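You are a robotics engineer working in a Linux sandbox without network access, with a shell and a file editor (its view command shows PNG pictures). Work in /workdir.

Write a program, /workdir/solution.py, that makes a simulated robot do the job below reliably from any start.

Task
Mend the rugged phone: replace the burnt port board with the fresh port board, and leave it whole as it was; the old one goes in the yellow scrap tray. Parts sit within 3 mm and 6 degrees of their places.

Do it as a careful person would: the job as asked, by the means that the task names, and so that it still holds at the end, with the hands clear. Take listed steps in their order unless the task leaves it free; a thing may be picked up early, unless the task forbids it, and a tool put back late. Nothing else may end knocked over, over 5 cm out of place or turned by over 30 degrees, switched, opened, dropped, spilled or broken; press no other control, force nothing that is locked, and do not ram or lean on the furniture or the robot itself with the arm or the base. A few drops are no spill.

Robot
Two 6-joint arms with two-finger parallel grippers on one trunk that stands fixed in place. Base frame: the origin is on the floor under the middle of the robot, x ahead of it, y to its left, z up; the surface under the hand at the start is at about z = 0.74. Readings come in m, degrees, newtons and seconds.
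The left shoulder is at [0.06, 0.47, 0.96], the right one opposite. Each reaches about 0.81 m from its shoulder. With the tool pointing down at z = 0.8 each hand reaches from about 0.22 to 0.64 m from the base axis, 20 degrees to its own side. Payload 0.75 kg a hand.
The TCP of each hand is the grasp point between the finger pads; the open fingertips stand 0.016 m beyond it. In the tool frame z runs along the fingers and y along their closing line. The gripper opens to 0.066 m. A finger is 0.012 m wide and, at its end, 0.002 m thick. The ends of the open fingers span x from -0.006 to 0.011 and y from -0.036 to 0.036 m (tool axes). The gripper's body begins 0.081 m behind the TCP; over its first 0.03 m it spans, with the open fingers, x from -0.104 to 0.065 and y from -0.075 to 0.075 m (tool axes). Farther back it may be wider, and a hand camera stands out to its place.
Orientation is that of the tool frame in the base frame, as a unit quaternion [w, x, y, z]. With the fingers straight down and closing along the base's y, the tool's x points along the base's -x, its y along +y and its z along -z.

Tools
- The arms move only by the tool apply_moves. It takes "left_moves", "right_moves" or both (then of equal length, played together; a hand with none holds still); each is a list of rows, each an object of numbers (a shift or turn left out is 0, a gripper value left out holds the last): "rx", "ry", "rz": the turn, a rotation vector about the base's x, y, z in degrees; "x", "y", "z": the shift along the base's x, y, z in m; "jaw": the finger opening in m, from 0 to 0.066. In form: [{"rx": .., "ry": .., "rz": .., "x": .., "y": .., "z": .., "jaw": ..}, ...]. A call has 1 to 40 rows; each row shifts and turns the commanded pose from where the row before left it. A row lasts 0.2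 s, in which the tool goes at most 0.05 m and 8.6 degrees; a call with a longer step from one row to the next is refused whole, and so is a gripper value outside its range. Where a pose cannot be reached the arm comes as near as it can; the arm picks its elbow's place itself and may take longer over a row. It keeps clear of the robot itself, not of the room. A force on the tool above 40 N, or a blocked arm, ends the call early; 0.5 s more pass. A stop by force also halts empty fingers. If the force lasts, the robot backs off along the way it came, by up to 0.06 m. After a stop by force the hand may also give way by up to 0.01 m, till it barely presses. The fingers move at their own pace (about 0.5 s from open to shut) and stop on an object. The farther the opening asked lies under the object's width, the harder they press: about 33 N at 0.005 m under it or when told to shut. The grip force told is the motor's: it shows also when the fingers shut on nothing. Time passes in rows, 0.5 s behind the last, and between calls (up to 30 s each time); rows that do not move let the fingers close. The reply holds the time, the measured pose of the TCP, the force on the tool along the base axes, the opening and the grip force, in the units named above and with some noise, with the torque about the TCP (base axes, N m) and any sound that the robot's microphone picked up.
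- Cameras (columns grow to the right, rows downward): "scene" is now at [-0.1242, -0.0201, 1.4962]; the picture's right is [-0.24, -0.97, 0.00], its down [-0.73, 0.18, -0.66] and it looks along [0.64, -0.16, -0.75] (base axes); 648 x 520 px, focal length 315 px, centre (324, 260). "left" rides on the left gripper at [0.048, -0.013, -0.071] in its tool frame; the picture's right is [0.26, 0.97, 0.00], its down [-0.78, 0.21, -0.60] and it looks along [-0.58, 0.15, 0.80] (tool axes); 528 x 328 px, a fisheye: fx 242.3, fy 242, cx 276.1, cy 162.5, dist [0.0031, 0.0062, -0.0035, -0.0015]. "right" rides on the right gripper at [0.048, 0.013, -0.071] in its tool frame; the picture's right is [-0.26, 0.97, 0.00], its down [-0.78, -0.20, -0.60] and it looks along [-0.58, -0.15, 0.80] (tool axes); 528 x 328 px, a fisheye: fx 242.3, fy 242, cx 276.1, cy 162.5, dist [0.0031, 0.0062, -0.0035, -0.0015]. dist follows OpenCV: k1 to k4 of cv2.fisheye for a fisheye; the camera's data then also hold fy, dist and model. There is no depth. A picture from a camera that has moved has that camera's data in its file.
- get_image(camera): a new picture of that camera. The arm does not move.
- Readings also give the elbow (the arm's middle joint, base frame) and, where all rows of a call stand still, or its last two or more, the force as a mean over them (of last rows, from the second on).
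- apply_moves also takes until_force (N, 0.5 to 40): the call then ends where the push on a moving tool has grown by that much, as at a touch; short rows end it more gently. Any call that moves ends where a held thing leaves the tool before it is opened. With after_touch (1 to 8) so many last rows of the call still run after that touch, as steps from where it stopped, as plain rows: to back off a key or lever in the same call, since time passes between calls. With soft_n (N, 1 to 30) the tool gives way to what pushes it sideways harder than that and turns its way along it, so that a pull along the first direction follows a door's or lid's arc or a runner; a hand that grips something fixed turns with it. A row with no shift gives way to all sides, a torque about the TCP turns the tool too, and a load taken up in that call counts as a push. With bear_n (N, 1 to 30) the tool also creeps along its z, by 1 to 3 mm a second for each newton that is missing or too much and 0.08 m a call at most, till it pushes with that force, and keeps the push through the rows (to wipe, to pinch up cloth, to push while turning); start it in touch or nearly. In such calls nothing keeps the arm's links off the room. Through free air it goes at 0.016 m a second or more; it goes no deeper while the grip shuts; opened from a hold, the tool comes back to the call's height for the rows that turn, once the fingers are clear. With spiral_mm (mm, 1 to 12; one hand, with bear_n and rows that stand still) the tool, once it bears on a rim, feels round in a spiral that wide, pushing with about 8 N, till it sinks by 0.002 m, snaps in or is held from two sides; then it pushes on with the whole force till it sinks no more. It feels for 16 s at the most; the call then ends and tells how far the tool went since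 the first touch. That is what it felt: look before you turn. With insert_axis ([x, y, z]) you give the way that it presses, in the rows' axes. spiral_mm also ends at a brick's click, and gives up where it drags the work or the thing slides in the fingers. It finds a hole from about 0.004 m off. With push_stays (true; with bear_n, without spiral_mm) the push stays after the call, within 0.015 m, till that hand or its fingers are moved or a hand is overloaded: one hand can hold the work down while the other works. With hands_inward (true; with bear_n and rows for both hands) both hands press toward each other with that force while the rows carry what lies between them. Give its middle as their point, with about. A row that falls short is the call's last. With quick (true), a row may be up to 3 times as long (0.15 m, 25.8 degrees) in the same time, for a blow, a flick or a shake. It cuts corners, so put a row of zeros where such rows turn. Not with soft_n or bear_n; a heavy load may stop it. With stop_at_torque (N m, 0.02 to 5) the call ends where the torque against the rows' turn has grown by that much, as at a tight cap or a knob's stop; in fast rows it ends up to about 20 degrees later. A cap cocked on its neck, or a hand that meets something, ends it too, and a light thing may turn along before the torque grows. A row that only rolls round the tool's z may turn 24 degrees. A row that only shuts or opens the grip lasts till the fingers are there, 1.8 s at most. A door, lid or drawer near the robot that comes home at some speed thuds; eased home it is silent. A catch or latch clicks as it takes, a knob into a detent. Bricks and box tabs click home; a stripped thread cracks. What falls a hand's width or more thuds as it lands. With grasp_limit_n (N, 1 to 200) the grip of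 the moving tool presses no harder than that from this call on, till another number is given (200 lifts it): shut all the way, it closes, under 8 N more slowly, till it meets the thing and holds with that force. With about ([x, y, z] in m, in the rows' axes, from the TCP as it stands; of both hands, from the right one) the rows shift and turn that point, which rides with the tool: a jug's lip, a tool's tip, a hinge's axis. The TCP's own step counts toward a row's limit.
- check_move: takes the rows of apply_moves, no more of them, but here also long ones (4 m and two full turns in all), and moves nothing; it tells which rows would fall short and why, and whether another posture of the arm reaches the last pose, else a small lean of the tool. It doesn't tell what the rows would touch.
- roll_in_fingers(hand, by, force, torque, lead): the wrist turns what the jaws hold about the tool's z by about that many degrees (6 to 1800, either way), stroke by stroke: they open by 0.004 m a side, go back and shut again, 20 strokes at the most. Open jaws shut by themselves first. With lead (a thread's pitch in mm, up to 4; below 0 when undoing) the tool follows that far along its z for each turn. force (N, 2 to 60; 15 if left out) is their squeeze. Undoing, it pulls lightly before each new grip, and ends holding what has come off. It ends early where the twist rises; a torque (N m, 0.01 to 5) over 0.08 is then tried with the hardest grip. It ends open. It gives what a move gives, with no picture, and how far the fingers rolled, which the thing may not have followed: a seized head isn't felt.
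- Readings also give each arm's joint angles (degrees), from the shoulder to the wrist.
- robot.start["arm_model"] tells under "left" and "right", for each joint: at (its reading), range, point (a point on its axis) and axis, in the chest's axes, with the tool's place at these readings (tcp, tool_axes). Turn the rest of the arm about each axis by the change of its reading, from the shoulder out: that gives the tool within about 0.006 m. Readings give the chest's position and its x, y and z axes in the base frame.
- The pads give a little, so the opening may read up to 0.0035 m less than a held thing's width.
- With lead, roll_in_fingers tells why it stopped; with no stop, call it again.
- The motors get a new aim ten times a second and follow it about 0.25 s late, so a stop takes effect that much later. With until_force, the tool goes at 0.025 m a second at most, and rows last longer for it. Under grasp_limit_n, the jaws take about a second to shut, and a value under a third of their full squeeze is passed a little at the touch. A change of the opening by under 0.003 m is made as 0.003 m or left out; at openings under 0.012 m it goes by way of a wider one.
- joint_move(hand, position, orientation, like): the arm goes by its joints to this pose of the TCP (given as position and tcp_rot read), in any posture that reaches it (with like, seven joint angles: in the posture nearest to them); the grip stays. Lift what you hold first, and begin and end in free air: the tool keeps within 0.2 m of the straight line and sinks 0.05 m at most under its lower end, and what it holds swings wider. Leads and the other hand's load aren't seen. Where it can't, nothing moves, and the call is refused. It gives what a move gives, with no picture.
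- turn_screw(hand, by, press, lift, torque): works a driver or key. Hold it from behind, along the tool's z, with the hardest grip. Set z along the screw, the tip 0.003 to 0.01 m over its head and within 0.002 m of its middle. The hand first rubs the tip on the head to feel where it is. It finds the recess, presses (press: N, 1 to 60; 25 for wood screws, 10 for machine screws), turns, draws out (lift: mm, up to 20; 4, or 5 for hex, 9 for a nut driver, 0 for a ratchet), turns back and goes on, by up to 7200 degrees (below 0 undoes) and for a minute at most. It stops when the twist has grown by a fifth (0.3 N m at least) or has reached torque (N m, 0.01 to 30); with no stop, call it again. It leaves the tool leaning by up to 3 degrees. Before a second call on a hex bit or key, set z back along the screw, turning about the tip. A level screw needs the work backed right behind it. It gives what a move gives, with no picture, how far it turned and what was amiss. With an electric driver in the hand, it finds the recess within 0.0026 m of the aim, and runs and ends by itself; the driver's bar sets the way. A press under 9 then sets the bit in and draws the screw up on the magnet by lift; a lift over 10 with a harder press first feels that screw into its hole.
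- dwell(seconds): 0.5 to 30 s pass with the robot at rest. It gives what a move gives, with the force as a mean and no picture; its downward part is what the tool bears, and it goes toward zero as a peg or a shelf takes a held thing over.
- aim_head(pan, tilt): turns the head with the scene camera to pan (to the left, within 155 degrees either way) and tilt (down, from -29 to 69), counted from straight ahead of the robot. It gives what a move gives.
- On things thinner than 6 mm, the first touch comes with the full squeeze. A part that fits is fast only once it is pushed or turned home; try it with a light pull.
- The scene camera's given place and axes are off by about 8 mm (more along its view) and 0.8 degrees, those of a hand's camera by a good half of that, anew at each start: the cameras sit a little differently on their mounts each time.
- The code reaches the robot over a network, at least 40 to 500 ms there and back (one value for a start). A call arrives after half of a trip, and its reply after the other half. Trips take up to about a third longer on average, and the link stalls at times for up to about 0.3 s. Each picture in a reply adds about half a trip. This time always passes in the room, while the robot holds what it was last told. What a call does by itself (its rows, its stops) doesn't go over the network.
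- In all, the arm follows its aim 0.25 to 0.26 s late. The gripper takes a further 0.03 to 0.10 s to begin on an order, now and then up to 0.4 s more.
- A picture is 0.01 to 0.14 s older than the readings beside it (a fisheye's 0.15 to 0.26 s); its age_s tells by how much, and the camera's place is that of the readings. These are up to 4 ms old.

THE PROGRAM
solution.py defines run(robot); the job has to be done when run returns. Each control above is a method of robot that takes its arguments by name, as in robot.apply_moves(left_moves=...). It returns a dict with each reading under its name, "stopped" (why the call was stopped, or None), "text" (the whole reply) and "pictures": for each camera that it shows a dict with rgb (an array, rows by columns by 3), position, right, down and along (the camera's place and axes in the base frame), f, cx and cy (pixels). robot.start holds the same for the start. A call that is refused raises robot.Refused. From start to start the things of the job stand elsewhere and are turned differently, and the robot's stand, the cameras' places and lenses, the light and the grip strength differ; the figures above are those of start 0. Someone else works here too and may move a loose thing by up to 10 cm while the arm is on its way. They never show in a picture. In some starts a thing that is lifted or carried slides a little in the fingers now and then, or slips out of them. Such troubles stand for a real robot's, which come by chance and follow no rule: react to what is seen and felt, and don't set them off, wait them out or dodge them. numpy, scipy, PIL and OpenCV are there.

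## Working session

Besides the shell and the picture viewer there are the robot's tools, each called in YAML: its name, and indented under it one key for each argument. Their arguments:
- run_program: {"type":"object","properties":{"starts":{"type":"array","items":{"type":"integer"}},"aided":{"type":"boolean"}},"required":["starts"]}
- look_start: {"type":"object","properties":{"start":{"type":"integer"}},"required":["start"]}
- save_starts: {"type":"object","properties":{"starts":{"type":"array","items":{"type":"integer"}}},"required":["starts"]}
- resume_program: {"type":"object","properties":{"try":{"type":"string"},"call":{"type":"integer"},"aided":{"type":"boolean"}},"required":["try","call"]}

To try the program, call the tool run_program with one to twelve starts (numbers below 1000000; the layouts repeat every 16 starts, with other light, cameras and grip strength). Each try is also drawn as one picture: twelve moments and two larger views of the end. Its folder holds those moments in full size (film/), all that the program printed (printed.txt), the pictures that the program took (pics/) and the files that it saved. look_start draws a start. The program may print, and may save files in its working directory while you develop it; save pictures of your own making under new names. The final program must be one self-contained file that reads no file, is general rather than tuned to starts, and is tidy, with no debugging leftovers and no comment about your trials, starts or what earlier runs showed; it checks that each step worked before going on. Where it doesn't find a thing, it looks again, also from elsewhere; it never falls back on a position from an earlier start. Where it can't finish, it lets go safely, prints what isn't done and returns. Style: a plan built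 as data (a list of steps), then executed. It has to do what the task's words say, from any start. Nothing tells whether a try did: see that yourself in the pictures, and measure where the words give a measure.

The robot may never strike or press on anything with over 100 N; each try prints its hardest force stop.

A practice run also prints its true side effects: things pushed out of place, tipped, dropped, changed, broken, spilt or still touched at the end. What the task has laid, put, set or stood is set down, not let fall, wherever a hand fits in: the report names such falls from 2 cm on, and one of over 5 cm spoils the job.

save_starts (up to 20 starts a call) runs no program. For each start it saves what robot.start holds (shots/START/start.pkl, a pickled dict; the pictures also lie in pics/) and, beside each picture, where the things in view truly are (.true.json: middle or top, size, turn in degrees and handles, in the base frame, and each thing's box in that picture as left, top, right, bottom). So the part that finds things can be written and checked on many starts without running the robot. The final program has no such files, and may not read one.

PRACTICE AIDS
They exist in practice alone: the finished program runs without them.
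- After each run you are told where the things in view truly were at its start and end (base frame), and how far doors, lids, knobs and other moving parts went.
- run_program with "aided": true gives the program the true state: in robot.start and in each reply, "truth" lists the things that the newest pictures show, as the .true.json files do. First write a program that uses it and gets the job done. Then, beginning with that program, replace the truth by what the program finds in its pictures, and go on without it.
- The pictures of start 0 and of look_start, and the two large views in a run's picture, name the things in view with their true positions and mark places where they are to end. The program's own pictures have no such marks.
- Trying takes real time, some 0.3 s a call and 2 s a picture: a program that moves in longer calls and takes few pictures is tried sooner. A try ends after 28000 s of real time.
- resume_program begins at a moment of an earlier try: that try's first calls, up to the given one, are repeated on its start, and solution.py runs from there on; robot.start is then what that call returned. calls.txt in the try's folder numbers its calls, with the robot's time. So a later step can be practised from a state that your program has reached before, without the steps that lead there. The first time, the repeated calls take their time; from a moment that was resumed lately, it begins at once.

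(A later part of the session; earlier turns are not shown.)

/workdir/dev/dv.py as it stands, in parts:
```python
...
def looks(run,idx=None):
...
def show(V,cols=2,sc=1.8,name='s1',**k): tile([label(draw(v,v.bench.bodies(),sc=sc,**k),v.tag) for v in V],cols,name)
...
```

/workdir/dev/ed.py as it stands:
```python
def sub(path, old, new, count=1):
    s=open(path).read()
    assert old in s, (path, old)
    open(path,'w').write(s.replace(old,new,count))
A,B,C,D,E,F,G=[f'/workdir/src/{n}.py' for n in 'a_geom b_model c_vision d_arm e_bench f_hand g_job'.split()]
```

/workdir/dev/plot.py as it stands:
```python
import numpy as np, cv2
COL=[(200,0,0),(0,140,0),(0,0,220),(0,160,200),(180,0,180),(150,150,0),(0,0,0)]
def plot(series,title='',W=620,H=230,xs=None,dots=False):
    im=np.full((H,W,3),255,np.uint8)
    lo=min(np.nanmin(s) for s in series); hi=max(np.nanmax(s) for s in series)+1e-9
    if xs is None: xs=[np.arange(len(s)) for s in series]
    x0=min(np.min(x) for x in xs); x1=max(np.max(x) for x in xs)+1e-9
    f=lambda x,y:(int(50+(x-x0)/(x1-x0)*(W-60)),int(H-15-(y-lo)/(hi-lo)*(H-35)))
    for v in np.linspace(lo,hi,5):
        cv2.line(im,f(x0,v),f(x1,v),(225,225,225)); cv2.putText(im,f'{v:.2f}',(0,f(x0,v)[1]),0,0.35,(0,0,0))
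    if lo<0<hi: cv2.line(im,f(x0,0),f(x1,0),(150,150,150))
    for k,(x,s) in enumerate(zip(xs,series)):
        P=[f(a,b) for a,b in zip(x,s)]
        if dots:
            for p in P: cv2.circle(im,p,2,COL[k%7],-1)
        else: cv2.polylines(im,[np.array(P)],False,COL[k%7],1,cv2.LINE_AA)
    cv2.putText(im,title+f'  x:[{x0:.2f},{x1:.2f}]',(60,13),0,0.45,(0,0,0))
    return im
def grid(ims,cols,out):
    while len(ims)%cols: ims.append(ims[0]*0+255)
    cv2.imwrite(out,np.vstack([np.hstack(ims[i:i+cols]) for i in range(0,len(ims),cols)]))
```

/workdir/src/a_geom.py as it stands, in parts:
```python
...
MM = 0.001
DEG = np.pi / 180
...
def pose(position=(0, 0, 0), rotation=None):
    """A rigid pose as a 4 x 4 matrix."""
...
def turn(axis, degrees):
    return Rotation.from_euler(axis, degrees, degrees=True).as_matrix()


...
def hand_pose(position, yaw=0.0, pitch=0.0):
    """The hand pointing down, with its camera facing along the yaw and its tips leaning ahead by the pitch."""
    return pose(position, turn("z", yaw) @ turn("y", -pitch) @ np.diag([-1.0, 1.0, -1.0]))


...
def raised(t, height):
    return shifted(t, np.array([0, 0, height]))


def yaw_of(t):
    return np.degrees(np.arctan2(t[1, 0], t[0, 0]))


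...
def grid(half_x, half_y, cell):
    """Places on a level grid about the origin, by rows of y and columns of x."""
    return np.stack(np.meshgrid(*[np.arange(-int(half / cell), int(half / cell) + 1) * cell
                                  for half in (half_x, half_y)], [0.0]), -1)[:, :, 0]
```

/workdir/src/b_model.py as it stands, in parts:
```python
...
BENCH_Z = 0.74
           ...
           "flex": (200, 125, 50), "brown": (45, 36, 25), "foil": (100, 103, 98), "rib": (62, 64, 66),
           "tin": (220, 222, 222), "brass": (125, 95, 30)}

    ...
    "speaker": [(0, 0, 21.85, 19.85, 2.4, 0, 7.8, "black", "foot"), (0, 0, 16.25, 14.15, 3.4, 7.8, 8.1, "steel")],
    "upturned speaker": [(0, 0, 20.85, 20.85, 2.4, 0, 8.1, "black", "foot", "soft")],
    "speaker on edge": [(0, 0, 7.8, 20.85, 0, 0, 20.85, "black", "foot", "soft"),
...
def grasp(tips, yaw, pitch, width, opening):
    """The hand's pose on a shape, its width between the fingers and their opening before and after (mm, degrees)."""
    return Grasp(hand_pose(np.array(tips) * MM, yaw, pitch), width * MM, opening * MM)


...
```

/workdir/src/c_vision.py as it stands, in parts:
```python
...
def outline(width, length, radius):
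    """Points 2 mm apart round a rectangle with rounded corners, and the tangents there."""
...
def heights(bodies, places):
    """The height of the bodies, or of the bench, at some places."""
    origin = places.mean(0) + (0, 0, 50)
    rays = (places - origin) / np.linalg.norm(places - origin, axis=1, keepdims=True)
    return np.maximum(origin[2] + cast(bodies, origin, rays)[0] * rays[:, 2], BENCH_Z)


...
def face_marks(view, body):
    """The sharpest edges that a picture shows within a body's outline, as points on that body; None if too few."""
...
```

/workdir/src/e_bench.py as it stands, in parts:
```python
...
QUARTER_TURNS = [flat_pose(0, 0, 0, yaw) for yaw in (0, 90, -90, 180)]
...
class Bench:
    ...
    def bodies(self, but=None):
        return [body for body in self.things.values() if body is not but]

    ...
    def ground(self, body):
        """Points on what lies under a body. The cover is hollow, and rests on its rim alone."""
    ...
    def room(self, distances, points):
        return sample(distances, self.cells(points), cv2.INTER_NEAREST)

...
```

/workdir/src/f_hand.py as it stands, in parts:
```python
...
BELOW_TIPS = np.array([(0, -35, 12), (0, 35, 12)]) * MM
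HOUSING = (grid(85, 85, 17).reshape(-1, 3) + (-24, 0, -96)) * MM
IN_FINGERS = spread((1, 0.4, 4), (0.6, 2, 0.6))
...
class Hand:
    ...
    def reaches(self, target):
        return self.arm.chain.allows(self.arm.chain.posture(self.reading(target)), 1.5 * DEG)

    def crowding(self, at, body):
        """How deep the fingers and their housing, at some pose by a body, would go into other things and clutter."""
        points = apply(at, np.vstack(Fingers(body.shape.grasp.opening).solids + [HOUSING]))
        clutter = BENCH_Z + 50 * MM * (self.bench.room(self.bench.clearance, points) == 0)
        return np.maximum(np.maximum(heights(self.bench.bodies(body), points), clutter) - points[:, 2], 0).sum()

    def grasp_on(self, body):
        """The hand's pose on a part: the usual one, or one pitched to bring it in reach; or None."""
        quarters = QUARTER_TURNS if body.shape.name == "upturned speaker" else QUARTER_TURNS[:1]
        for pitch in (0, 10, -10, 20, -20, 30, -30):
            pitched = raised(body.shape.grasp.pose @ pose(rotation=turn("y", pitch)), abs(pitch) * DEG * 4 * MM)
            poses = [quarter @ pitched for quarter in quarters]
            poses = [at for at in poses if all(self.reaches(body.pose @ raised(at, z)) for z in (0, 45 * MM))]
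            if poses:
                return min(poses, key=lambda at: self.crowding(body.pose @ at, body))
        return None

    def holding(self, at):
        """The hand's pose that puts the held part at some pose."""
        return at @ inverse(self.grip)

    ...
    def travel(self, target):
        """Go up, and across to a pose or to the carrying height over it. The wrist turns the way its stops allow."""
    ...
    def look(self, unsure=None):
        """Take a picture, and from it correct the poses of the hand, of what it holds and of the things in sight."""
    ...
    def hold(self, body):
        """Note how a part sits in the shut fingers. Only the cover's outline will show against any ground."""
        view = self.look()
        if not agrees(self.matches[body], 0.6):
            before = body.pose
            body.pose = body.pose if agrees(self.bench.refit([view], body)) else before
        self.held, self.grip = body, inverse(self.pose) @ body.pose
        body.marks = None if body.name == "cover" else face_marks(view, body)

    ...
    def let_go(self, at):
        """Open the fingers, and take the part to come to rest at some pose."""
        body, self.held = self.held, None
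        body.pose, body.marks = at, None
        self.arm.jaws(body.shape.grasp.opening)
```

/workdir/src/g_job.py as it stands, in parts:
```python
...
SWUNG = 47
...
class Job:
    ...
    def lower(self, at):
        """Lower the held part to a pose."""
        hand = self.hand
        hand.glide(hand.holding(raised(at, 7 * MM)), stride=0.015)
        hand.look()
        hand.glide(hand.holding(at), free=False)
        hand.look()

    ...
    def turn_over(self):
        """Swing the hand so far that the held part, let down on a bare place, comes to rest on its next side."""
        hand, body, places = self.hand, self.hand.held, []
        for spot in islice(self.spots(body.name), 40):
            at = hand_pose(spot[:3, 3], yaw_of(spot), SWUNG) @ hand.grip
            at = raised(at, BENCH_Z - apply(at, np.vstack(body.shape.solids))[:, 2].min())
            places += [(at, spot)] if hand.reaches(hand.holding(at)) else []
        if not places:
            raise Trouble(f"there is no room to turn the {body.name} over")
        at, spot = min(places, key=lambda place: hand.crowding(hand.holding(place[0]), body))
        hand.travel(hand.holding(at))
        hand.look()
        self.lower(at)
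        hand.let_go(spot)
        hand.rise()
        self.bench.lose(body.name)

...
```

```bash
cd /workdir && cat dev/tumble.py && cat dev/hooks.py && cat dev/drops.py && ls dev runs | head -150 | tr '\n' ' '
```

```text
# ---- dev: tumble the speaker again and again
import random
RNG=random.Random()
def truly(j):
    for L in LOG[::-1][:3]:
        for t in L['truth'] or []:
            if t['name']=='speaker module' and 'centre' in t: return t['centre'],t['yaw'],t['tilt']
def tumble(j):
    h=j.hand; body=j.find('speaker'); shape=body.shape; usual=shape.grasp
    for pitch in (-30,-20,-10,0,12):
        shape.grasp=usual._replace(pose=hand_pose((0,0,4*MM),0,pitch))
        if all(h.reaches(body.pose@raised(shape.grasp.pose,z)) for z in (0,0.045)): break
    j.pick_up(body); shape.grasp=usual
    spots=list(islice(j.spots('speaker'),400))
    while True:
        spot=RNG.choice(spots); at=hand_pose(spot[:3,3]+(0,0,RNG.uniform(0.03,0.04)),yaw_of(spot),RNG.uniform(45,58)+0*pitch)
        if h.reaches(at) and h.crowding(at,body)<0.05: break
    h.travel(at); h.glide(at); h.look()
    # flick
    step=hand_pose((0,0,0),yaw_of(spot))[:3,0]*-RNG.uniform(0.006,0.014)
    j.arm.play_rows([{'jaw':0.034},{'x':step[0],'y':step[1]},{'x':step[0],'y':step[1]},STILL]); j.arm.anchor()
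    h.let_go(spot); h.rise(); j.bench.lose('speaker')
def main(robot):
    j=Job(robot)
    for step in PLAN[:7]:
        if not j.do(step): return
    for k in range(5):
        print('== TUMBLE'); t=j.attempt(lambda: tumble(j))
        if t: print('tumble failed',t); _print('tumble failed',t); j.attempt(j.recover)
        n=len(LOG); t0=j.arm.time; ok=j.do(PLAN[6] if k<4 else PLAN[9])
        seen=[t['tilt'] for L in LOG[n:] if L['tag']=='examine' for t in L['truth'] or [] if t['name']=='speaker module'][::2]
        _print('tilts',seen,'ok',ok,truly(j),round(j.arm.time-t0))
        if not ok: return


# ---- dev hooks
import pickle, time, traceback
np.set_printoptions(precision=2, suppress=True, linewidth=220)
LOG=[]; SET=[]; JOB=[]
_print=print; _file=open('log.txt','w')
def print(*a):
    _print(*a,file=_file,flush=True)
    if traceback.extract_stack()[-2].name in('do','run') : _print(*[str(x)[:150] for x in a])
def mm(t): return as_step(t)/spread(1,1)
KEY={'fresh board':'fresh port board','burnt board':'burnt port board','speaker':'speaker module','battery':'large battery','cover':'orange back cover','phone':'rugged phone','tray':'yellow scrap tray','board rest':'board rest'}
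def _wrap(cls,name,f):
    old=getattr(cls,name); setattr(cls,name,lambda self,*a,**k: f(old,self,*a,**k))
class Spy:
    def __init__(s,r): s.r=r; s.last=None; s.truth=None; s.calls=0
    def __getattr__(s,n):
        f=getattr(s.r,n)
        if n in('start','Refused'): return f
        def g(**k):
            s.calls+=1; out=f(**k)
            s.force=out.get('right_force',getattr(s,'__dict__').get('force'))
            if n=='get_image': s.last=out['pictures'][k['camera']]; s.truth=out.get('truth')
            for l in out.get('text','').splitlines():
                if l.startswith('heard'): print('      ',l)
            if out.get('stopped'): print('       STOP',out['stopped'])
            return out
        return g
def _look(old,h,**k):
    c=h.correction; g=h.grip; t=time.process_time(); v=old(h,**k); T=h.bench.things; ph=inverse(T['phone'].pose)
    who=[f.name for f in traceback.extract_stack()[:-2] if f.name not in('<lambda>','_look','look','sight','attempt','do','_do','run','<module>')][-1]
    print(f'{h.arm.time:5.0f} #{h.robot.calls} L{len(LOG)} {who} tips',mm(ph@h.pose)[:3].round(1),'dc',((h.correction-c)/spread(1,1)).round(1),' '.join(f'{b.name[:4]}:{m.share:.2f}/{m.count}' for b,m in h.matches.items() if m.count>=12))
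    if h.held: print('        ','SLID' if g is not h.grip else 'held',mm(inverse(h.grip))[:3].round(1),'at',mm(ph@h.held.pose).round(1),'w',h.arm.width,[(t['centre'],t['yaw'],t['tilt']) for t in h.robot.truth or [] if t['name']==KEY[h.held.name]] or '')
    record(h,v,who); return v
def record(h,v,tag):
    pic=dict(h.robot.last); pic['rgb']=cv2.imencode('.png',pic['rgb'])[1]
    LOG.append(dict(tag=tag,call=h.robot.calls,pic=pic,pose=v.pose,truth=h.robot.truth,things={n:(b.pose.copy(),b.shape.name) for n,b in h.bench.things.items()},read=h.arm.read,width=h.arm.width,mount=h.mount,correction=h.correction,held=h.held and h.held.name,grip=h.grip,heard=list(h.arm.heard),middle=h.bench.middle,last_seen=dict(h.bench.last_seen)))
_wrap(Hand,'look',_look)
def _settle(old,a,target,frame,within,tries):
    SET.clear(); SET.append((target,frame)); old(a,target,frame,within,tries)
    if len(SET)>1: print('         settle',' '.join(SET[1:]),'->',(gap(target@frame,a.read@frame)/spread(1,1)).round(1),'wind %.1f'%(np.linalg.norm(a.jacobian[:3]@(a.offset-a.free_offset))/MM))
    SET.clear()
_wrap(Arm,'settle',_settle)
def _mv(tag):
    def f(old,a,*args):
        if SET: SET.append(tag+'%.1f,%.1f,%.1f,%.1f'%tuple((gap(SET[0][0]@SET[0][1],a.read@SET[0][1])/spread(1,1))[[0,1,2,5]]))
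        old(a,*args)
    return f
_wrap(Arm,'hop',_mv('H')); _wrap(Arm,'trim',_mv(''))
def _push(old,a,step,rows=1):
    old(a,step,rows)
    if not SET: print('         push',(np.asarray(step)[[2,5]]/(MM,DEG)).round(1) if len(step)==6 else [0.0],'read',(a.read[:3,3]/MM).round(1),'twist',a.twist,'w',a.width,a.robot.force)
_wrap(Arm,'push',_push)
def _do(old,j,step):
    print(f'== {step.words} (t={j.arm.time:.0f}, call {j.robot.calls})'); return old(j,step)
_wrap(Job,'do',_do)
def _refit(old,b,view,body):
    m=old(b,view,body); print('         '+old.__name__,body.name,f'{m.share:.2f}/{m.count}' if isinstance(m,Match) else f'{m:.2f}/0',mm(inverse(b.things['phone'].pose)@body.pose).round(1),[(t['centre'],t['yaw'],t['tilt']) for t in JOB[0].robot.truth or [] if t['name']==KEY[body.name] and old.__name__!='refit'] or ''); return m
Bench._plain_refit=Bench.refit; _wrap(Bench,'refit',_refit); _wrap(Bench,'refit_askew',_refit)
def _locate(old,b,view,name,*a):
    r=old(b,view,name,*a); print('      locate',r and b.things[name].shape.name,r and mm(b.things[name].pose).round(1)); return r
_wrap(Bench,'locate',_locate)
def _tell(old,b,views,body):
    f=b.refit; b.refit=lambda v,x: Bench._plain_refit(b,v,x); old(b,views,body); del b.refit
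    print('      FORM',body.shape.name,round(yaw_of(body.pose)),[(t['centre'],t['yaw'],t['tilt']) for t in JOB[0].robot.truth or [] if t['name']==KEY[body.name]])
_wrap(Bench,'tell_form',_tell)
def _letgo(old,h,at):
    if h.held: print('         RELEASE',h.held.name,(gap(h.held.pose,at)/spread(1,1)).round(2))
    old(h,at)
_wrap(Hand,'let_go',_letgo)
def _cal(old,h,p):
    r=old(h,p); print('      mount',r,(gap(h.mount,MOUNT)/spread(1,1)).round(1)); return r
_wrap(Hand,'calibrate',_cal)
def _mp(old,b,view,*a):
    r=old(b,view,*a); print('      match_phone',None if r is None else mm(r).round(1)); return r
_wrap(Bench,'match_phone',_mp)
def _init(old,j,robot): old(j,robot); JOB.append(j)
_wrap(Job,'__init__',_init)
_run=run
def save():
    j=JOB[0]; pickle.dump(dict(looks=LOG,clearance=j.bench.clearance,model=j.robot.start['arm_model'],scene=getattr(j,'scene',None) and j.scene.pose),open('looks.pkl','wb'))
def resume(robot,run,index):
    D=pickle.load(open(f'/workdir/runs/{run}/looks.pkl','rb')); L=D['looks'][index]; robot.start['arm_model']=D['model']
    j=Job(Spy(robot)); b,h=j.bench,j.hand; b.clearance,b.middle,b.last_seen=D['clearance'],L['middle'],L['last_seen']
    for n,(at,d) in L['things'].items(): b.things[n]=Body(b.shapes[d if isinstance(d,str) else n],at,n)
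    h.mount,h.correction,j.arm.heard=L['mount'],L['correction'],L['heard']
    h.fixes=[(l['read'],l['correction']) for l in D['looks'][:index+1]]
    if L['held']: h.held,h.grip=b.things[L['held']],L['grip']
    j.arm.anchor(); return j
def run(robot):
    try: main(Spy(robot))
    except Exception: print(traceback.format_exc()); _print('DEV CRASH',traceback.format_exc()[-250:])
    finally: save()
main=_run


# ---- dev: injected drops
import random
RNG=random.Random(); DROP=dict(count=None,done=set(),step=None,chance=0.85,most=1)
def _hold(old,h,body):
    old(h,body)
    DROP['count']=RNG.randint(8,30) if DROP['step'] not in DROP['done'] and RNG.random()<DROP['chance'] else None
    DROP['done'].add(DROP['step'])
_wrap(Hand,'hold',_hold)
def _do2(old,j,step): DROP['step']=step.words; return old(j,step)
_wrap(Job,'do',_do2)
def _play(old,a,rows,**o):
    j=JOB[0]; h=j.hand
    if h.held and DROP['count'] is not None and not o and not (h.held.name=='cover' and j.clipped()) and not any('jaw' in r for r in rows):
        if DROP['count']<len(rows):
            k=DROP['count']; DROP['count']=None
            r=[dict(x) for x in rows[:k+1]]; r[-1]['jaw']=min(a.width+0.008,0.066)
            old(a,r+[STILL]); old(a,[{'jaw':0.0}])
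            print('      DROP',h.held.name,'at',mm(inverse(j.bench.things['phone'].pose)@h.pose@h.grip).round(0),'w',a.width)
            raise Trouble('the arm was stopped (injected)')
        DROP['count']-=len(rows)
    old(a,rows,**o)
_wrap(Arm,'play_rows',_play)
def _lose(old,b,name):
    print('      lose',name); old(b,name)
_wrap(Bench,'lose',_lose)
def _find(old,j,name):
    known=name in j.bench.things
    try: body=old(j,name)
    except Trouble as t:
        print('      NOTFOUND',name,[(t['centre'],t['yaw'],t['tilt']) for L in LOG[-11:] for t in L['truth'] or [] if t['name']==KEY[name] and 'centre' in t][:1])
        if 'found' in str(t): raise SystemError('stop')
        raise
    if not known: print('      FOUND',name,mm(body.pose).round(1),[(t['centre'],t['yaw'],t['tilt']) for t in j.robot.truth or [] if t['name']==KEY[name] and 'centre' in t])
    return body
_wrap(Job,'find',_find)
dev: build.sh dr.py drops.py dv.py e1.py e10.py e11.py e12.py e13.py e14.py e15.py e16.py e17.py e18.py e19.py e2.py e20.py e21.py e22.py e3.py e4.py e5.py e6.py e7.py e8.py e9.py ed.py fake.py hooks.py hx.py inside.py jumps.py moved.py plot.py pops.py replay_hold.py sheet.py show.sh summ.py t_cand.py t_loc.py tumble.py vis0.py xlib.py xv.py  runs: 002_start1 003_start0 004_start0 005_start0 006_start0 006_start1 007_start0 008_start0 009_start0 010_start0 011_start0 012_start0 013_start0 014_start0 015_start1 016_start1 017_start1 018_start1 019_start1 019_start2 020_start1 021_start1 021_start2 021_start3 022_start0 023_start0 024_start0 025_start0 026_start0 027_start0 028_start0 028_start11 028_start3 028_start7 029_start16 029_start17 029_start18 029_start19 029_start20 029_start21 029_start22 029_start23 030_start16 030_start21 031_start16 031_start17 031_start18 031_start19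 031_start20 031_start22 032_start18 032_start19 032_start20 032_start23 033_start18 034_start18 034_start20 034_start24 034_start25 035_start26 035_start27 035_start28 035_start29 035_start30 035_start31 036_start28 036_start32 036_start33 036_start34 036_start35 036_start36 036_start37 036_start38 036_start39 036_start40 036_start41 036_start42 037_start38 038_start38 039_start38 040_start24 040_start35 040_start38 040_start42 041_start35 041_start38 042_start24 042_start35 042_start38 043_start35 043_start44 043_start45 043_start46 043_start47 043_start51 044_start35 044_start44 044_start45 044_start46 044_start47 044_start51 045_start48 
```

```bash
cd /workdir && cat runs/052_start2/printed.txt | cut -c1-200 | head -60; ls runs/052_start2
```

```text
tilts [90, 0] ok True ([0.421, -0.09, 0.744], 180.0, 0) 105
tilts [180, 90, 0] ok True ([0.415, -0.09, 0.744], 0.0, 0) 168
tilts [0] ok True ([0.415, -0.09, 0.744], 0.0, 0) 51
tilts [180, 90, 0] ok True ([0.415, -0.089, 0.744], 180.0, 0) 161
put the speaker back: something holds the hand back
tilts [90, 0, 0] ok True ([0.483, -0.074, 0.762], -180.0, 0) 135
calls.txt
film
film.png
log.txt
looks.pkl
pics
printed.txt
solution.py
```

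```bash
cd /workdir && grep -n "holds the hand back" -B32 runs/052_start2/log.txt | cut -c1-220 | tail -50; grep -n "turn_over" -A1 runs/052_start2/log.txt | cut -c1-200 | head -24
```

```text
565-         refit speaker 0.37/93 [-54.1  61.2   0.    0.   -0.    0. ] 
566-         refit speaker 0.46/93 [-82.8  28.3 -10.    0.   -0.   66.3] 
567-         refit speaker 0.34/93 [-54.3  87.7   0.    0.   -0.    5.9] 
568-         refit speaker 0.38/93 [-53.4  87.7   0.5   0.6  -4.9   4.7] 
569-         refit speaker 0.46/93 [-82.3  29.9 -10.    0.   -0.   -1.5] 
570-         refit speaker 0.33/93 [-57.   83.3   0.    0.   -0.   65.6] 
571-         refit speaker 0.33/88 [-37.5  43.3   7.    0.   -0.   74.3] 
572-         refit speaker 0.38/82 [-31.8  43.9   9.1 -13.3 -16.4  76.9] 
573-         refit speaker 0.56/43 [-83.8  28.3 -10.    0.   -0.   10.9] 
574-         refit speaker 0.76/49 [-83.1  27.8 -10.    0.   -0.   70.9] 
575-         refit speaker 0.81/42 [ 4.8 60.9 14.8  0.  -0.   6.8] 
576-         refit speaker 0.78/40 [-4.9 61.   8.2  0.  -0.   0.9] 
577-         refit speaker 0.64/50 [-9.9 61.8 10.3 12.5 -0.1 -1.1] 
578-         refit speaker 0.61/33 [-23.8  61.4   8.2   0.   -0.   -7.1] 
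579-         refit speaker 0.76/41 [-16.6  60.7   9.9 -10.2   4.9 -13. ] 
580-         refit speaker 0.71/35 [ 2.5 64.2 14.8  0.  -0.  60.8] 
581-         refit speaker 1.00/30 [-86.6  28.4 -10.    0.   -0.  -22.2] 
582-         refit speaker 0.72/32 [-28.5 -34.5   7.    0.   -0.   95.8] 
583-         refit speaker 0.60/45 [-33.3 -34.1  12.1 -38.2 -35.5  88.1] 
584-         refit speaker 0.54/52 [-97.3  20.4 -10.    0.   -0.   93.9] 
585-         refit speaker 0.78/27 [-24.7  59.6   8.2   0.   -0.  -20.1] 
586-      locate speaker on edge [ 422.3 -104.5  740.     0.    -0.   -22.1]
587-  874 #613 L182 examine tips [-86.5  23.7  46.3] dc [ 0.   0.2  1.4 -1.   0.8 -0. ] hold:1.00/262 phon:0.91/750 cove:1.00/146 batt:0.91/140 tray:0.85/112
588-  876 #615 L183 examine tips [-131.2   27.4   48.2] dc [ 0.1  0.2  0.1 -0.  -0.2  0.1] hold:1.00/245 phon:0.92/769 cove:0.98/266 tray:0.90/159 boar:1.00/68 fres:0.93/44
589-      FORM speaker on edge 156 [([0.414, -0.107, 0.75], 66.0, 90)]
590-         refit speaker 1.00/108 [-86.2  28.2 -10.    0.   -0.  155.8] 
591-         refit_askew speaker 1.00/0 [-86.2  28.2 -10.    0.   -0.  155.8] [([0.414, -0.107, 0.75], 66.0, 90)]
592-  885 #618 L184 pick_up tips [-87.   27.9  45.7] dc [-0.6  0.8 -0.8  0.5  0.3  0.1] hold:0.98/125 phon:0.86/373 batt:0.88/41 burn:0.93/82 tray:0.62/99 boar:1.00/92 fres:0.86/87 spea:1.00/32
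593-  887 #620 L185 pick_up tips [-85.5  29.5  17.3] dc [-0.3  0.1  0.1  0.1 -0.1  0.1] hold:0.99/111 phon:0.88/310 burn:0.92/71 tray:0.47/79 boar:1.00/91 fres:0.84/86 spea:0.94/32
594-         settle -0.3,-1.4,-1.5,-0.1 -> [-1.   0.1 -1.6 -0.1  0.1 -0.3] wind 0.0
595-  889 #622 L186 pick_up tips [-84.8  28.   17.4] dc [ 0.  -0.1 -0.1 -0.  -0.  -0. ] hold:0.98/112 phon:0.86/315 batt:0.67/12 burn:0.92/79 tray:0.51/79 boar:1.00/91 fres:0.87/85 spea:0.97/32
596-  891 #624 L187 pick_up tips [-83.3  33.3  15.8] dc [-0.1 -0.   0.1 -0.  -0.1  0. ] hold:0.98/112 phon:0.87/311 burn:0.89/74 tray:0.00/68 boar:1.00/91 fres:0.87/93 spea:0.83/23
597:put the speaker back: something holds the hand back
148:  259 #182 L50 turn_over tips [-80.7  53.8  46.2] dc [ 1.9  3.5  2.2 -3.1 -0.9 -1.5] spea:0.96/52 hold:0.98/266 phon:0.79/777 cove:0.97/266 batt:0.99/86 burn:0.84/62 tray:0.87/68
149-         SLID [ 0.4 -0.2 12.9] at [-71.5  53.2  37.2  -3.8 -47.7  -0.7] w 0.0207 [([0.42, -0.082, 0.795], -92.0, 42)]
--
246:  414 #288 L82 turn_over tips [-77.   49.4  55.8] dc [ 3.6  3.   6.6 -4.3  1.2 -0.4] spea:0.77/30 hold:0.99/328 phon:0.85/831 cove:0.97/315 batt:0.94/81 burn:0.85/73 tray:1.00/57
247-         SLID [-0.6 -2.8  6.5] at [-71.3  49.6  51.6 -63.1 -56.5  76.6] w 0.0207 [([0.423, -0.086, 0.803], 88.0, 103)]
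--
291:  470 #329 L94 turn_over tips [-83.9  52.1  52.6] dc [ 0.5  3.1  3.7 -2.8 -0.2 -1. ] spea:1.00/48 hold:0.99/269 phon:0.78/820 cove:0.99/275 batt:0.99/90 burn:0.79/78 tray:0.99/68
292-         held [ 0.6 -1.  12. ] at [-75.4  52.7  44.   -2.3 -47.3  -0.4] w 0.0207 [([0.418, -0.083, 0.8], 89.0, 43)]
--
453:  700 #492 L146 turn_over tips [-81.8  48.5  48.8] dc [ 4.   1.8  4.6 -3.2 -0.  -0.4] spea:0.69/35 hold:0.99/270 phon:0.81/789 cove:0.97/272 batt:0.99/86 burn:0.86/63 tray:1.00/65
454-         held [ 0.5 -0.2  6.1] at [-75.8  47.8  47.3 -63.1 -58.   75.5] w 0.021 [([0.419, -0.087, 0.798], -93.0, 102)]
--
497:  753 #529 L158 turn_over tips [-84.2  52.6  53.5] dc [ 0.4  3.2  3.8 -2.7 -0.1 -1. ] spea:1.00/44 hold:1.00/269 phon:0.80/821 cove:0.97/277 batt:0.98/90 burn:0.86/79 tray:1.00/67
498-         held [ 0.7  1.3 12.6] at [-75.5  50.7  44.5  -3.2 -47.2  -0.3] w 0.021 [([0.417, -0.083, 0.801], -92.0, 43)]
--
609:  935 #657 L194 turn_over tips [-85.6  49.8  47.4] dc [ 0.5  3.2  3.2 -2.7 -0.4 -1.4] spea:0.90/21 hold:0.99/271 phon:0.79/786 cove:0.97/268 batt:0.88/64 burn:0.79/61 tray:0.94/72
610-         held [ 0.1 -0.3 11.7] at [-77.1  49.5  39.3  -3.1 -47.2  -0.4] w 0.0207 [([0.415, -0.086, 0.796], -92.0, 43)]
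```

```bash
cd /workdir && cat dev/dv.py | head -40; cat > /tmp/v.py <<'E'
exec(open('/workdir/dev/dv.py').read())
E
grep -n "^ .* L18[4-9]\|^ .* L19[0-3]" runs/052_start2/log.txt | cut -c1-200; grep -n "tray" runs/052_start2/log.txt | grep -o "L[0-9]* [a-z_]* .*tray:[0-9./]*" | awk '{print $1,$2,$NF}' | awk -F'tray:' '{split($2,a,"/"); if (a[1]<0.6) print}' | head -30
```

```text
import sys,pickle,glob,time; sys.path.insert(0,'/workdir/dev')
from plot import *
for f in ('a_geom','b_model','c_vision','d_arm','e_bench','f_hand'): exec(open(f'/workdir/src/{f}.py').read())
np.set_printoptions(precision=3, suppress=True, linewidth=170)
def draw(view,bodies,sc=2,crop=None,dots=True,gamma=1.0,flip=True):
    im=(255*(view.rgb[...,::-1]/255.)**gamma).astype(np.uint8)
    im=cv2.resize(im,None,fx=sc,fy=sc,interpolation=cv2.INTER_CUBIC)
    if dots:
      for b in bodies:
        e=edges_of(view,b,bodies); e.find(2); er=e.errors()
        for p,w,r in zip(e.pixels,e.weights,er):
            cv2.circle(im,tuple((((p+0.5)*sc-0.5)*16).round().astype(int)),14,(0,255,0) if w>0 and abs(r)<0.7 else (0,255,255) if w>0 and abs(r)<1.2 else (255,0,255),-1,cv2.LINE_AA,4)
    if crop is not None:
        x0,y0,x1,y1=[int(c*sc) for c in crop]; im=im[y0:y1,x0:x1]
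    return np.ascontiguousarray(im[::-1,::-1]) if flip else im
def ortho(view,T,xr,yr,z,res=0.15,gamma=1.0,step=10):
    xs=np.arange(xr[0],xr[1],res); ys=np.arange(yr[1],yr[0],-res)
    X,Y=np.meshgrid(xs,ys); P=apply(T,np.stack([X,Y,X*0+z],-1)*MM)
    im=sample(view.rgb,view.project(P),cv2.INTER_CUBIC)[...,::-1]
    im=np.ascontiguousarray((255*(im/255.)**gamma).astype(np.uint8))
    for x in range(int(np.ceil(xr[0]/step))*step,int(xr[1]),step):
        u=int(round((x-xr[0])/res)); cv2.putText(im,str(x),(u+2,12),0,0.4,(0,255,255)); cv2.line(im,(u,0),(u,8),(0,255,255))
        for y in range(int(np.ceil(yr[0]/step))*step,int(yr[1]),step):
            v=int(round((yr[1]-y)/res)); cv2.putText(im,str(y),(2,v-2),0,0.4,(0,255,255)); cv2.drawMarker(im,(u,v),(0,255,255),0,5)
    return im
def logviews(path):
    out=[]; last=None
    for tag,r,c in pickle.load(open(path,'rb')):
        if 'right_position' in r: last=r
        if 'pictures' in r and 'right' in r['pictures'] and 'right_position' not in r:
            v=View(r['pictures']['right']); v.read=last; v.tag=tag; v.truth=r.get('truth'); out.append(v)
    return out
from scipy.optimize import least_squares
def bundle(V,build,P,free,reaches=(8,5,3,2,2),verbose=True):
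    """build(P,counts)-> {name:(blocks)}; each view has .scene(P)-> list of (name,pose). Fits P[free] and camera poses."""
    for reach in reaches:
        S={n:Shape(b) for n,b in build(P).items()}
        obs=[]
        for v in V:
            names=[n for n,_ in v.scene(P)]; B=[Body(S[n],T) for n,T in v.scene(P)]
592:  885 #618 L184 pick_up tips [-87.   27.9  45.7] dc [-0.6  0.8 -0.8  0.5  0.3  0.1] hold:0.98/125 phon:0.86/373 batt:0.88/41 burn:0.93/82 tray:0.62/99 boar:1.00/92 fres:0.86/87 spea:1.00/32
593:  887 #620 L185 pick_up tips [-85.5  29.5  17.3] dc [-0.3  0.1  0.1  0.1 -0.1  0.1] hold:0.99/111 phon:0.88/310 burn:0.92/71 tray:0.47/79 boar:1.00/91 fres:0.84/86 spea:0.94/32
595:  889 #622 L186 pick_up tips [-84.8  28.   17.4] dc [ 0.  -0.1 -0.1 -0.  -0.  -0. ] hold:0.98/112 phon:0.86/315 batt:0.67/12 burn:0.92/79 tray:0.51/79 boar:1.00/91 fres:0.87/85 spea:0.97/32
596:  891 #624 L187 pick_up tips [-83.3  33.3  15.8] dc [-0.1 -0.   0.1 -0.  -0.1  0. ] hold:0.98/112 phon:0.87/311 burn:0.89/74 tray:0.00/68 boar:1.00/91 fres:0.87/93 spea:0.83/23
598:  901 #632 L188 pick_up tips [-85.   27.4  45.1] dc [ 0.4  0.2 -0.  -0.   0.2 -0.2] hold:0.98/130 phon:0.87/382 batt:0.79/53 burn:0.94/86 tray:0.68/99 boar:1.00/93 fres:0.84/89 spea:0.50/32
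600:  903 #634 L189 pick_up tips [-86.6  33.1  10.8] dc [-0.3 -0.3  0.1  0.  -0.2  0.1] hold:0.98/104 phon:0.84/289 burn:0.95/60 tray:0.55/65 boar:1.00/92 fres:0.84/87 spea:0.94/32
602:  908 #638 L190 pick_up tips [-83.6  33.4  14.3] dc [ 0.1 -0.1  0.1 -0.   0.  -0. ] hold:0.98/109 phon:0.85/305 burn:0.90/73 tray:0.74/68 boar:1.00/89 fres:0.83/92 spea:1.00/32
603:  910 #640 L191 pick_up tips [-84.3  31.4   4.5] dc [-0.1 -0.2  0.1 -0.  -0.   0. ] hold:0.98/106 phon:0.81/295 burn:0.94/66 tray:0.64/36 boar:0.95/91 fres:0.83/88 spea:1.00/31
606:  923 #652 L192 hold tips [-84.1  33.2   1.7] dc [-0.1 -0.   0.1  0.  -0.   0. ] hold:0.99/104 phon:0.78/292 burn:0.94/63 tray:0.64/36 boar:1.00/61 fres:0.84/79 spea:1.00/21
607:  926 #654 L193 pick_up tips [-83.3  33.5  15. ] dc [ 0.1  0.2 -0.1  0.   0.  -0. ] spea:1.00/21 hold:0.98/109 phon:0.84/308 burn:0.91/74 tray:0.73/75 boar:1.00/68 fres:0.83/81
L25 pick_up tray:0.48/27
L26 pick_up tray:0.12/25
L27 pick_up tray:0.03/29
L28 hold tray:0.00/17
L29 pick_up tray:0.39/28
L185 pick_up tray:0.47/79
L186 pick_up tray:0.51/79
L187 pick_up tray:0.00/68
L189 pick_up tray:0.55/65
```

```bash
cd /workdir && sed -n 40,100p dev/dv.py | grep -n "^def" ; grep -A14 "^def looks" dev/dv.py; grep -A10 "^def show" dev/dv.py; grep -A8 "^def tile" dev/dv.py dev/plot.py
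```

```text
34:def bodies_of(v,build,P):
36:def zoom(rgb,box,sc,gamma=0.5,step=20):
45:def looks(run,idx=None):
56:def show(V,cols=2,sc=1.8,name='s1',**k): tile([label(draw(v,v.bench.bodies(),sc=sc,**k),v.tag) for v in V],cols,name)
57:def tile(ims,cols,name='s1'):
def looks(run,idx=None):
    out=[]; D=pickle.load(open(glob.glob(f'/workdir/runs/{run}_*/looks.pkl')[0] if len(run)<=3 else f'/workdir/runs/{run}/looks.pkl','rb'))
    for i,L in enumerate(D['looks']):
        if idx is not None and i not in idx and i-len(D['looks']) not in idx: continue
        pic=dict(L['pic']); pic['rgb']=cv2.imdecode(pic['rgb'],1)
        v=View(pic); v.pose=L['pose']; v.L=L; v.D=D; v.tag=f"{run} L{i} {L['tag']}"; v.i=i
        v.hand=shifted(L['read']@TIPS,L['correction']); v.hide(Body(Fingers(L['width']),v.hand).solids())
        b=v.bench=Bench(); b.clearance,b.middle=D['clearance'],L['middle']
        for n,(at,d) in L['things'].items(): b.things[n]=Body(b.shapes[d if isinstance(d,str) else n],at,n)
        out.append(v)
    return out
def show(V,cols=2,sc=1.8,name='s1',**k): tile([label(draw(v,v.bench.bodies(),sc=sc,**k),v.tag) for v in V],cols,name)
def tile(ims,cols,name='s1'):
    H=max(i.shape[0] for i in ims); W=max(i.shape[1] for i in ims)
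    ims=[cv2.copyMakeBorder(i,0,H-i.shape[0],0,W-i.shape[1],0) for i in ims]
def show(V,cols=2,sc=1.8,name='s1',**k): tile([label(draw(v,v.bench.bodies(),sc=sc,**k),v.tag) for v in V],cols,name)
def tile(ims,cols,name='s1'):
    H=max(i.shape[0] for i in ims); W=max(i.shape[1] for i in ims)
    ims=[cv2.copyMakeBorder(i,0,H-i.shape[0],0,W-i.shape[1],0) for i in ims]
    while len(ims)%cols: ims.append(ims[0]*0)
    cv2.imwrite(f'/workdir/pics/{name}.png',np.vstack([np.hstack(ims[i:i+cols]) for i in range(0,len(ims),cols)]))
def label(im,t): cv2.putText(im,str(t),(4,16),0,0.55,(255,255,0),1); return im
KEY={'fresh board':'fresh port board','burnt board':'burnt port board','speaker':'speaker module','battery':'large battery','cover':'orange back cover','phone':'rugged phone','tray':'yellow scrap tray','board rest':'board rest'}
def truth_of(v,name,V=()):
    for u in [v,*V]:
        for t in u.L['truth'] or []:
dev/dv.py:def tile(ims,cols,name='s1'):
dev/dv.py-    H=max(i.shape[0] for i in ims); W=max(i.shape[1] for i in ims)
dev/dv.py-    ims=[cv2.copyMakeBorder(i,0,H-i.shape[0],0,W-i.shape[1],0) for i in ims]
dev/dv.py-    while len(ims)%cols: ims.append(ims[0]*0)
dev/dv.py-    cv2.imwrite(f'/workdir/pics/{name}.png',np.vstack([np.hstack(ims[i:i+cols]) for i in range(0,len(ims),cols)]))
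dev/dv.py-def label(im,t): cv2.putText(im,str(t),(4,16),0,0.55,(255,255,0),1); return im
dev/dv.py-KEY={'fresh board':'fresh port board','burnt board':'burnt port board','speaker':'speaker module','battery':'large battery','cover':'orange back cover','phone':'rugged phone','tray':'yellow scrap tray','board rest':'board rest'}
dev/dv.py-def truth_of(v,name,V=()):
dev/dv.py-    for u in [v,*V]:
```

```bash
cd /workdir && cat > /tmp/v.py <<'E'
exec(open('/workdir/dev/dv.py').read())
V=looks('052_start2',[25,27,186,187]); show(V,sc=1.5)
E
python3 /tmp/v.py
```

```text
(no output)
```

View /workdir/pics/s1.png

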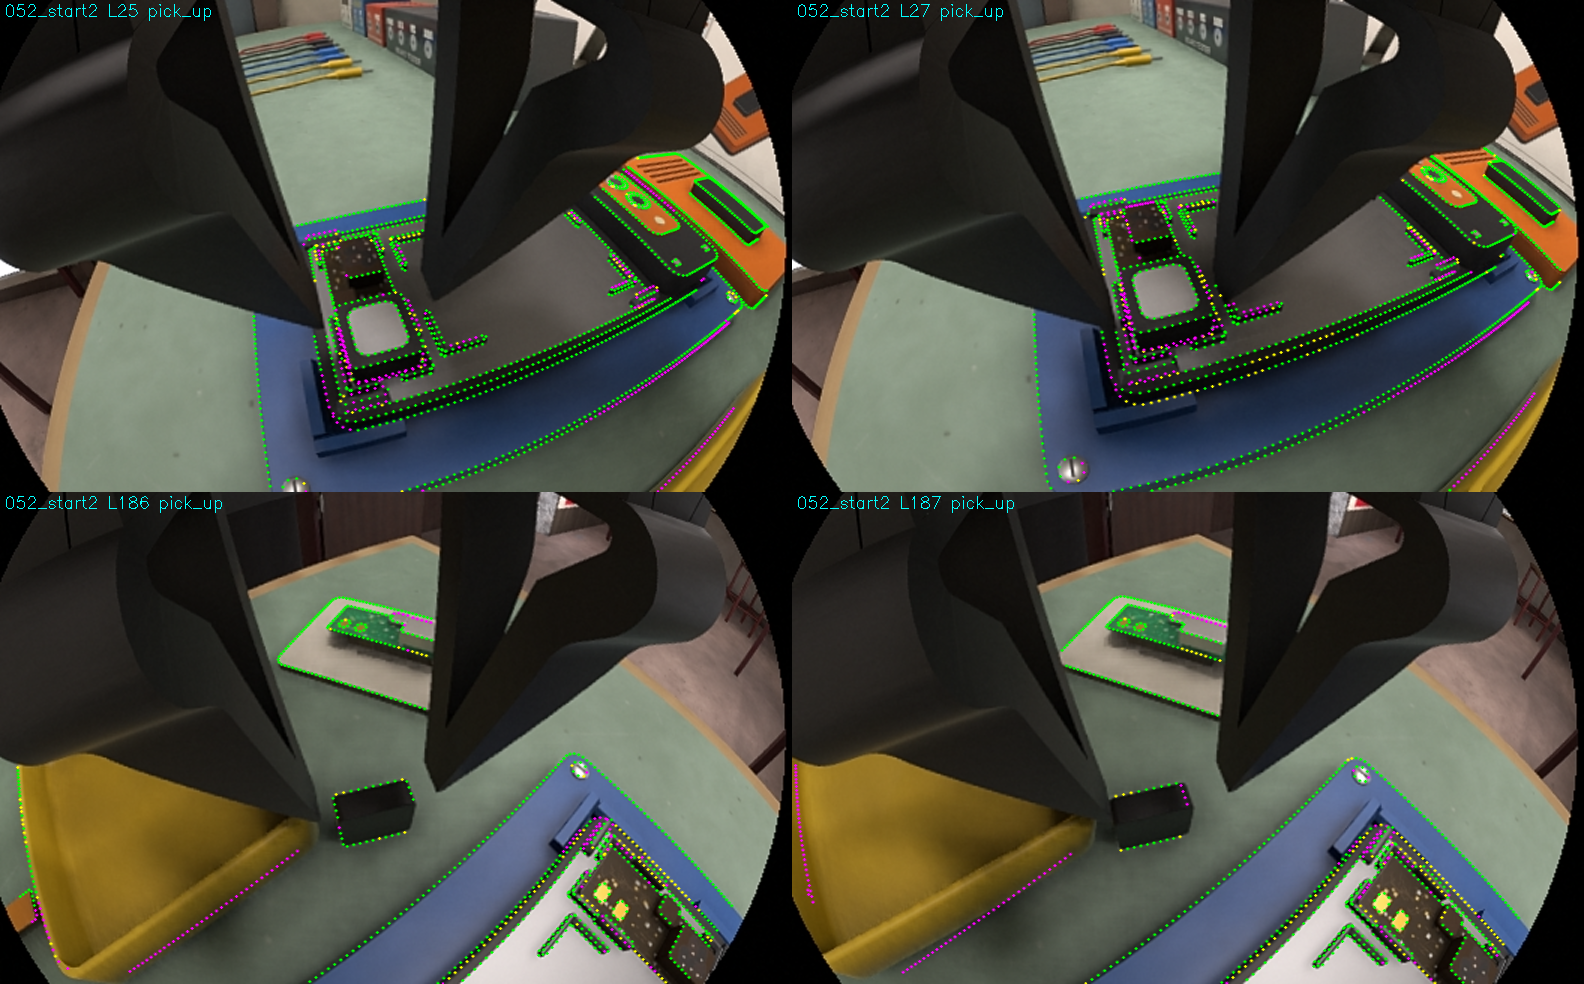

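```bash
cd /workdir && cp -r src old/src8 && cat > /tmp/e.py <<'E'
exec(open('/workdir/dev/ed.py').read())
sub(B,'''"upturned speaker": [(0, 0, 20.85, 20.85, 2.4, 0, 8.1, "black", "foot", "soft")],''','''"upturned speaker": [(0, 0, 21.85, 19.85, 2.4, 0, 8.1, "sheen", "foot", "soft")],''')
sub(B,'''"tin": (220, 222, 222), "brass": (125, 95, 30)}''','''"tin": (220, 222, 222), "brass": (125, 95, 30), "sheen": (80, 80, 82)}''')
sub(F,'''HOUSING = (grid(85, 85, 17).reshape(-1, 3) + (-24, 0, -96)) * MM''','''HOUSING = (grid(96, 96, 16).reshape(-1, 3) + (-24, 0, -88)) * MM''')
sub(F,'''        clutter = BENCH_Z + 50 * MM * (self.bench.room(self.bench.clearance, points) == 0)
        return np.maximum(np.maximum(heights(self.bench.bodies(body), points), clutter) - points[:, 2], 0).sum()
''','''        things = heights(self.bench.bodies(body), points) - points[:, 2] - 1.5 * MM
        clutter = (BENCH_Z + 50 * MM - points[:, 2]) * (self.bench.room(self.bench.clearance, points) == 0)
        return 10 * max(things.max(), 0) + max(clutter.max(), 0)
''')
sub(F,'''        """The hand's pose on a part: the usual one, or one pitched to bring it in reach; or None."""
        quarters = QUARTER_TURNS if body.shape.name == "upturned speaker" else QUARTER_TURNS[:1]
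        for pitch in (0, 10, -10, 20, -20, 30, -30):
            pitched = raised(body.shape.grasp.pose @ pose(rotation=turn("y", pitch)), abs(pitch) * DEG * 4 * MM)
            poses = [quarter @ pitched for quarter in quarters]
            poses = [at for at in poses if all(self.reaches(body.pose @ raised(at, z)) for z in (0, 45 * MM))]
            if poses:
                return min(poses, key=lambda at: self.crowding(body.pose @ at, body))
        return None
''','''        """The hand's pose on a part: the usual one, or one pitched to bring it in reach and keep it clear; or None."""
        quarters, best = QUARTER_TURNS if body.shape.name == "upturned speaker" else QUARTER_TURNS[:1], (np.inf, None)
        for pitch in (0, 10, -10, 20, -20, 30, -30):
            pitched = raised(body.shape.grasp.pose @ pose(rotation=turn("y", pitch)), abs(pitch) * DEG * 4 * MM)
            for at in (quarter @ pitched for quarter in quarters):
                cost = self.crowding(body.pose @ at, body) + abs(pitch) * MM
                if cost < best[0] and all(self.reaches(body.pose @ raised(at, z)) for z in (0, 45 * MM)):
                    best = cost, at
        return best[1]
''')
sub(F,'''        """Note how a part sits in the shut fingers. Only the cover's outline will show against any ground."""''','''        """Note how a part sits in the shut fingers. One with a plain face is known by its outline."""''')
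sub(F,'''body.marks = None if body.name == "cover" else face_marks(view, body)''','''body.marks = None if body.name == "cover" or body.shape.name != body.name else face_marks(view, body)''')
sub(G,'''        hand.travel(hand.holding(at))
        hand.look()
        self.lower(at)
        hand.let_go(spot)
''','''        for pitch in (0, SWUNG / 2, SWUNG):
            hand.travel(hand_pose(hand.holding(at)[:3, 3], yaw_of(spot), pitch))
            hand.look()
        self.lower(at)
        hand.let_go(spot)
''')
E
python3 /tmp/e.py; ls -d runs/0{43,44,45,46,47,48,49,52}_*/looks.pkl | wc -l; cat dev/fake.py | head -40
```

```text
37
import pickle
class Fake:
    def __init__(s,seed):
        s.rng=r=np.random.default_rng(seed); s.start=pickle.load(open('/workdir/shots/0/start.pkl','rb')); s.ch=Chain(s.start)
        s.q=np.radians(s.start['right_joint angles'])[JOINTS]; s.t=0
        s.d=np.radians([0.3,0.8,0.3,0.18,0.09,0.25])*r.uniform(0.75,1.3,6); s.tau=np.array([17,40,12,25,10,40])*r.uniform(0.75,1.3,6)
        s.sag=SAG*r.uniform(0.85,1.15,6); s.b=r.normal(size=6)*np.radians([.03,.1,.1,.1,.1,.05]); s.lat=r.uniform(0.05,0.6)
        s.nom=s.ch.forward(s.q)[0]; s.at=s.nom.copy(); s.noisy=s.nom.copy(); s.aim=s.q.copy(); s.calls=0
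    def wait(s,T):
        c=s.aim+s.sag*abs(s.ch.forward(s.q)[1][2])+s.b
        u=c-s.q; ex=u-np.clip(u,-s.d,s.d); s.q=s.q+np.clip(ex*1.15,-abs(u),abs(u))
        s.q=s.q+(c-s.q)*(1-np.exp(-T/s.tau)); s.t+=T
    def set(s,T):
        s.nom=T; g=gap(T,s.at); ch=False
        if np.linalg.norm(g[:3])>0.5e-3: s.at[:3,3]=T[:3,3]; s.noisy[:3,3]=T[:3,3]+s.rng.normal(size=3)*0.45e-3; ch=True
        if np.linalg.norm(g[3:])>0.4*DEG: s.at[:3,:3]=T[:3,:3]; s.noisy[:3,:3]=nudge(np.r_[0,0,0,s.rng.normal(size=3)*0.2*DEG])[:3,:3]@T[:3,:3]; ch=True
        if ch: s.aim=s.ch.solve(s.noisy,s.aim)
    def reply(s):
        s.wait(0.5); s.calls+=1; T=s.ch.forward(s.q)[0]
        r=dict(right_position=T[:3,3].round(4),right_tcp_rot=np.roll(Rotation.from_matrix(T[:3,:3]).as_quat(),1).round(3),right_grip_width=0.02,right_force=[0,0,0],text='',stopped=None,time=round(s.t,1))
        r['right_joint angles']=np.insert(np.degrees(s.q),2,0).round(1); return r
    def apply_moves(s,right_moves,**kw):
        s.wait(s.lat)
        for row in right_moves:
            s.set(shifted(s.nom,np.array([row.get(k,0) for k in ROW_KEYS])*np.repeat((1,DEG),3))); s.wait(0.2)
        return s.reply()
    def joint_move(s,hand,position,orientation,like):
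        s.set(pose(position,Rotation.from_quat(np.roll(orientation,-1)).as_matrix())); return s.reply()
    def dwell(s,seconds): s.wait(seconds); return s.reply()ls: cannot access 'runs/043_*/looks.pkl': No such file or directory
ls: cannot access 'runs/045_*/looks.pkl': No such file or directory
```

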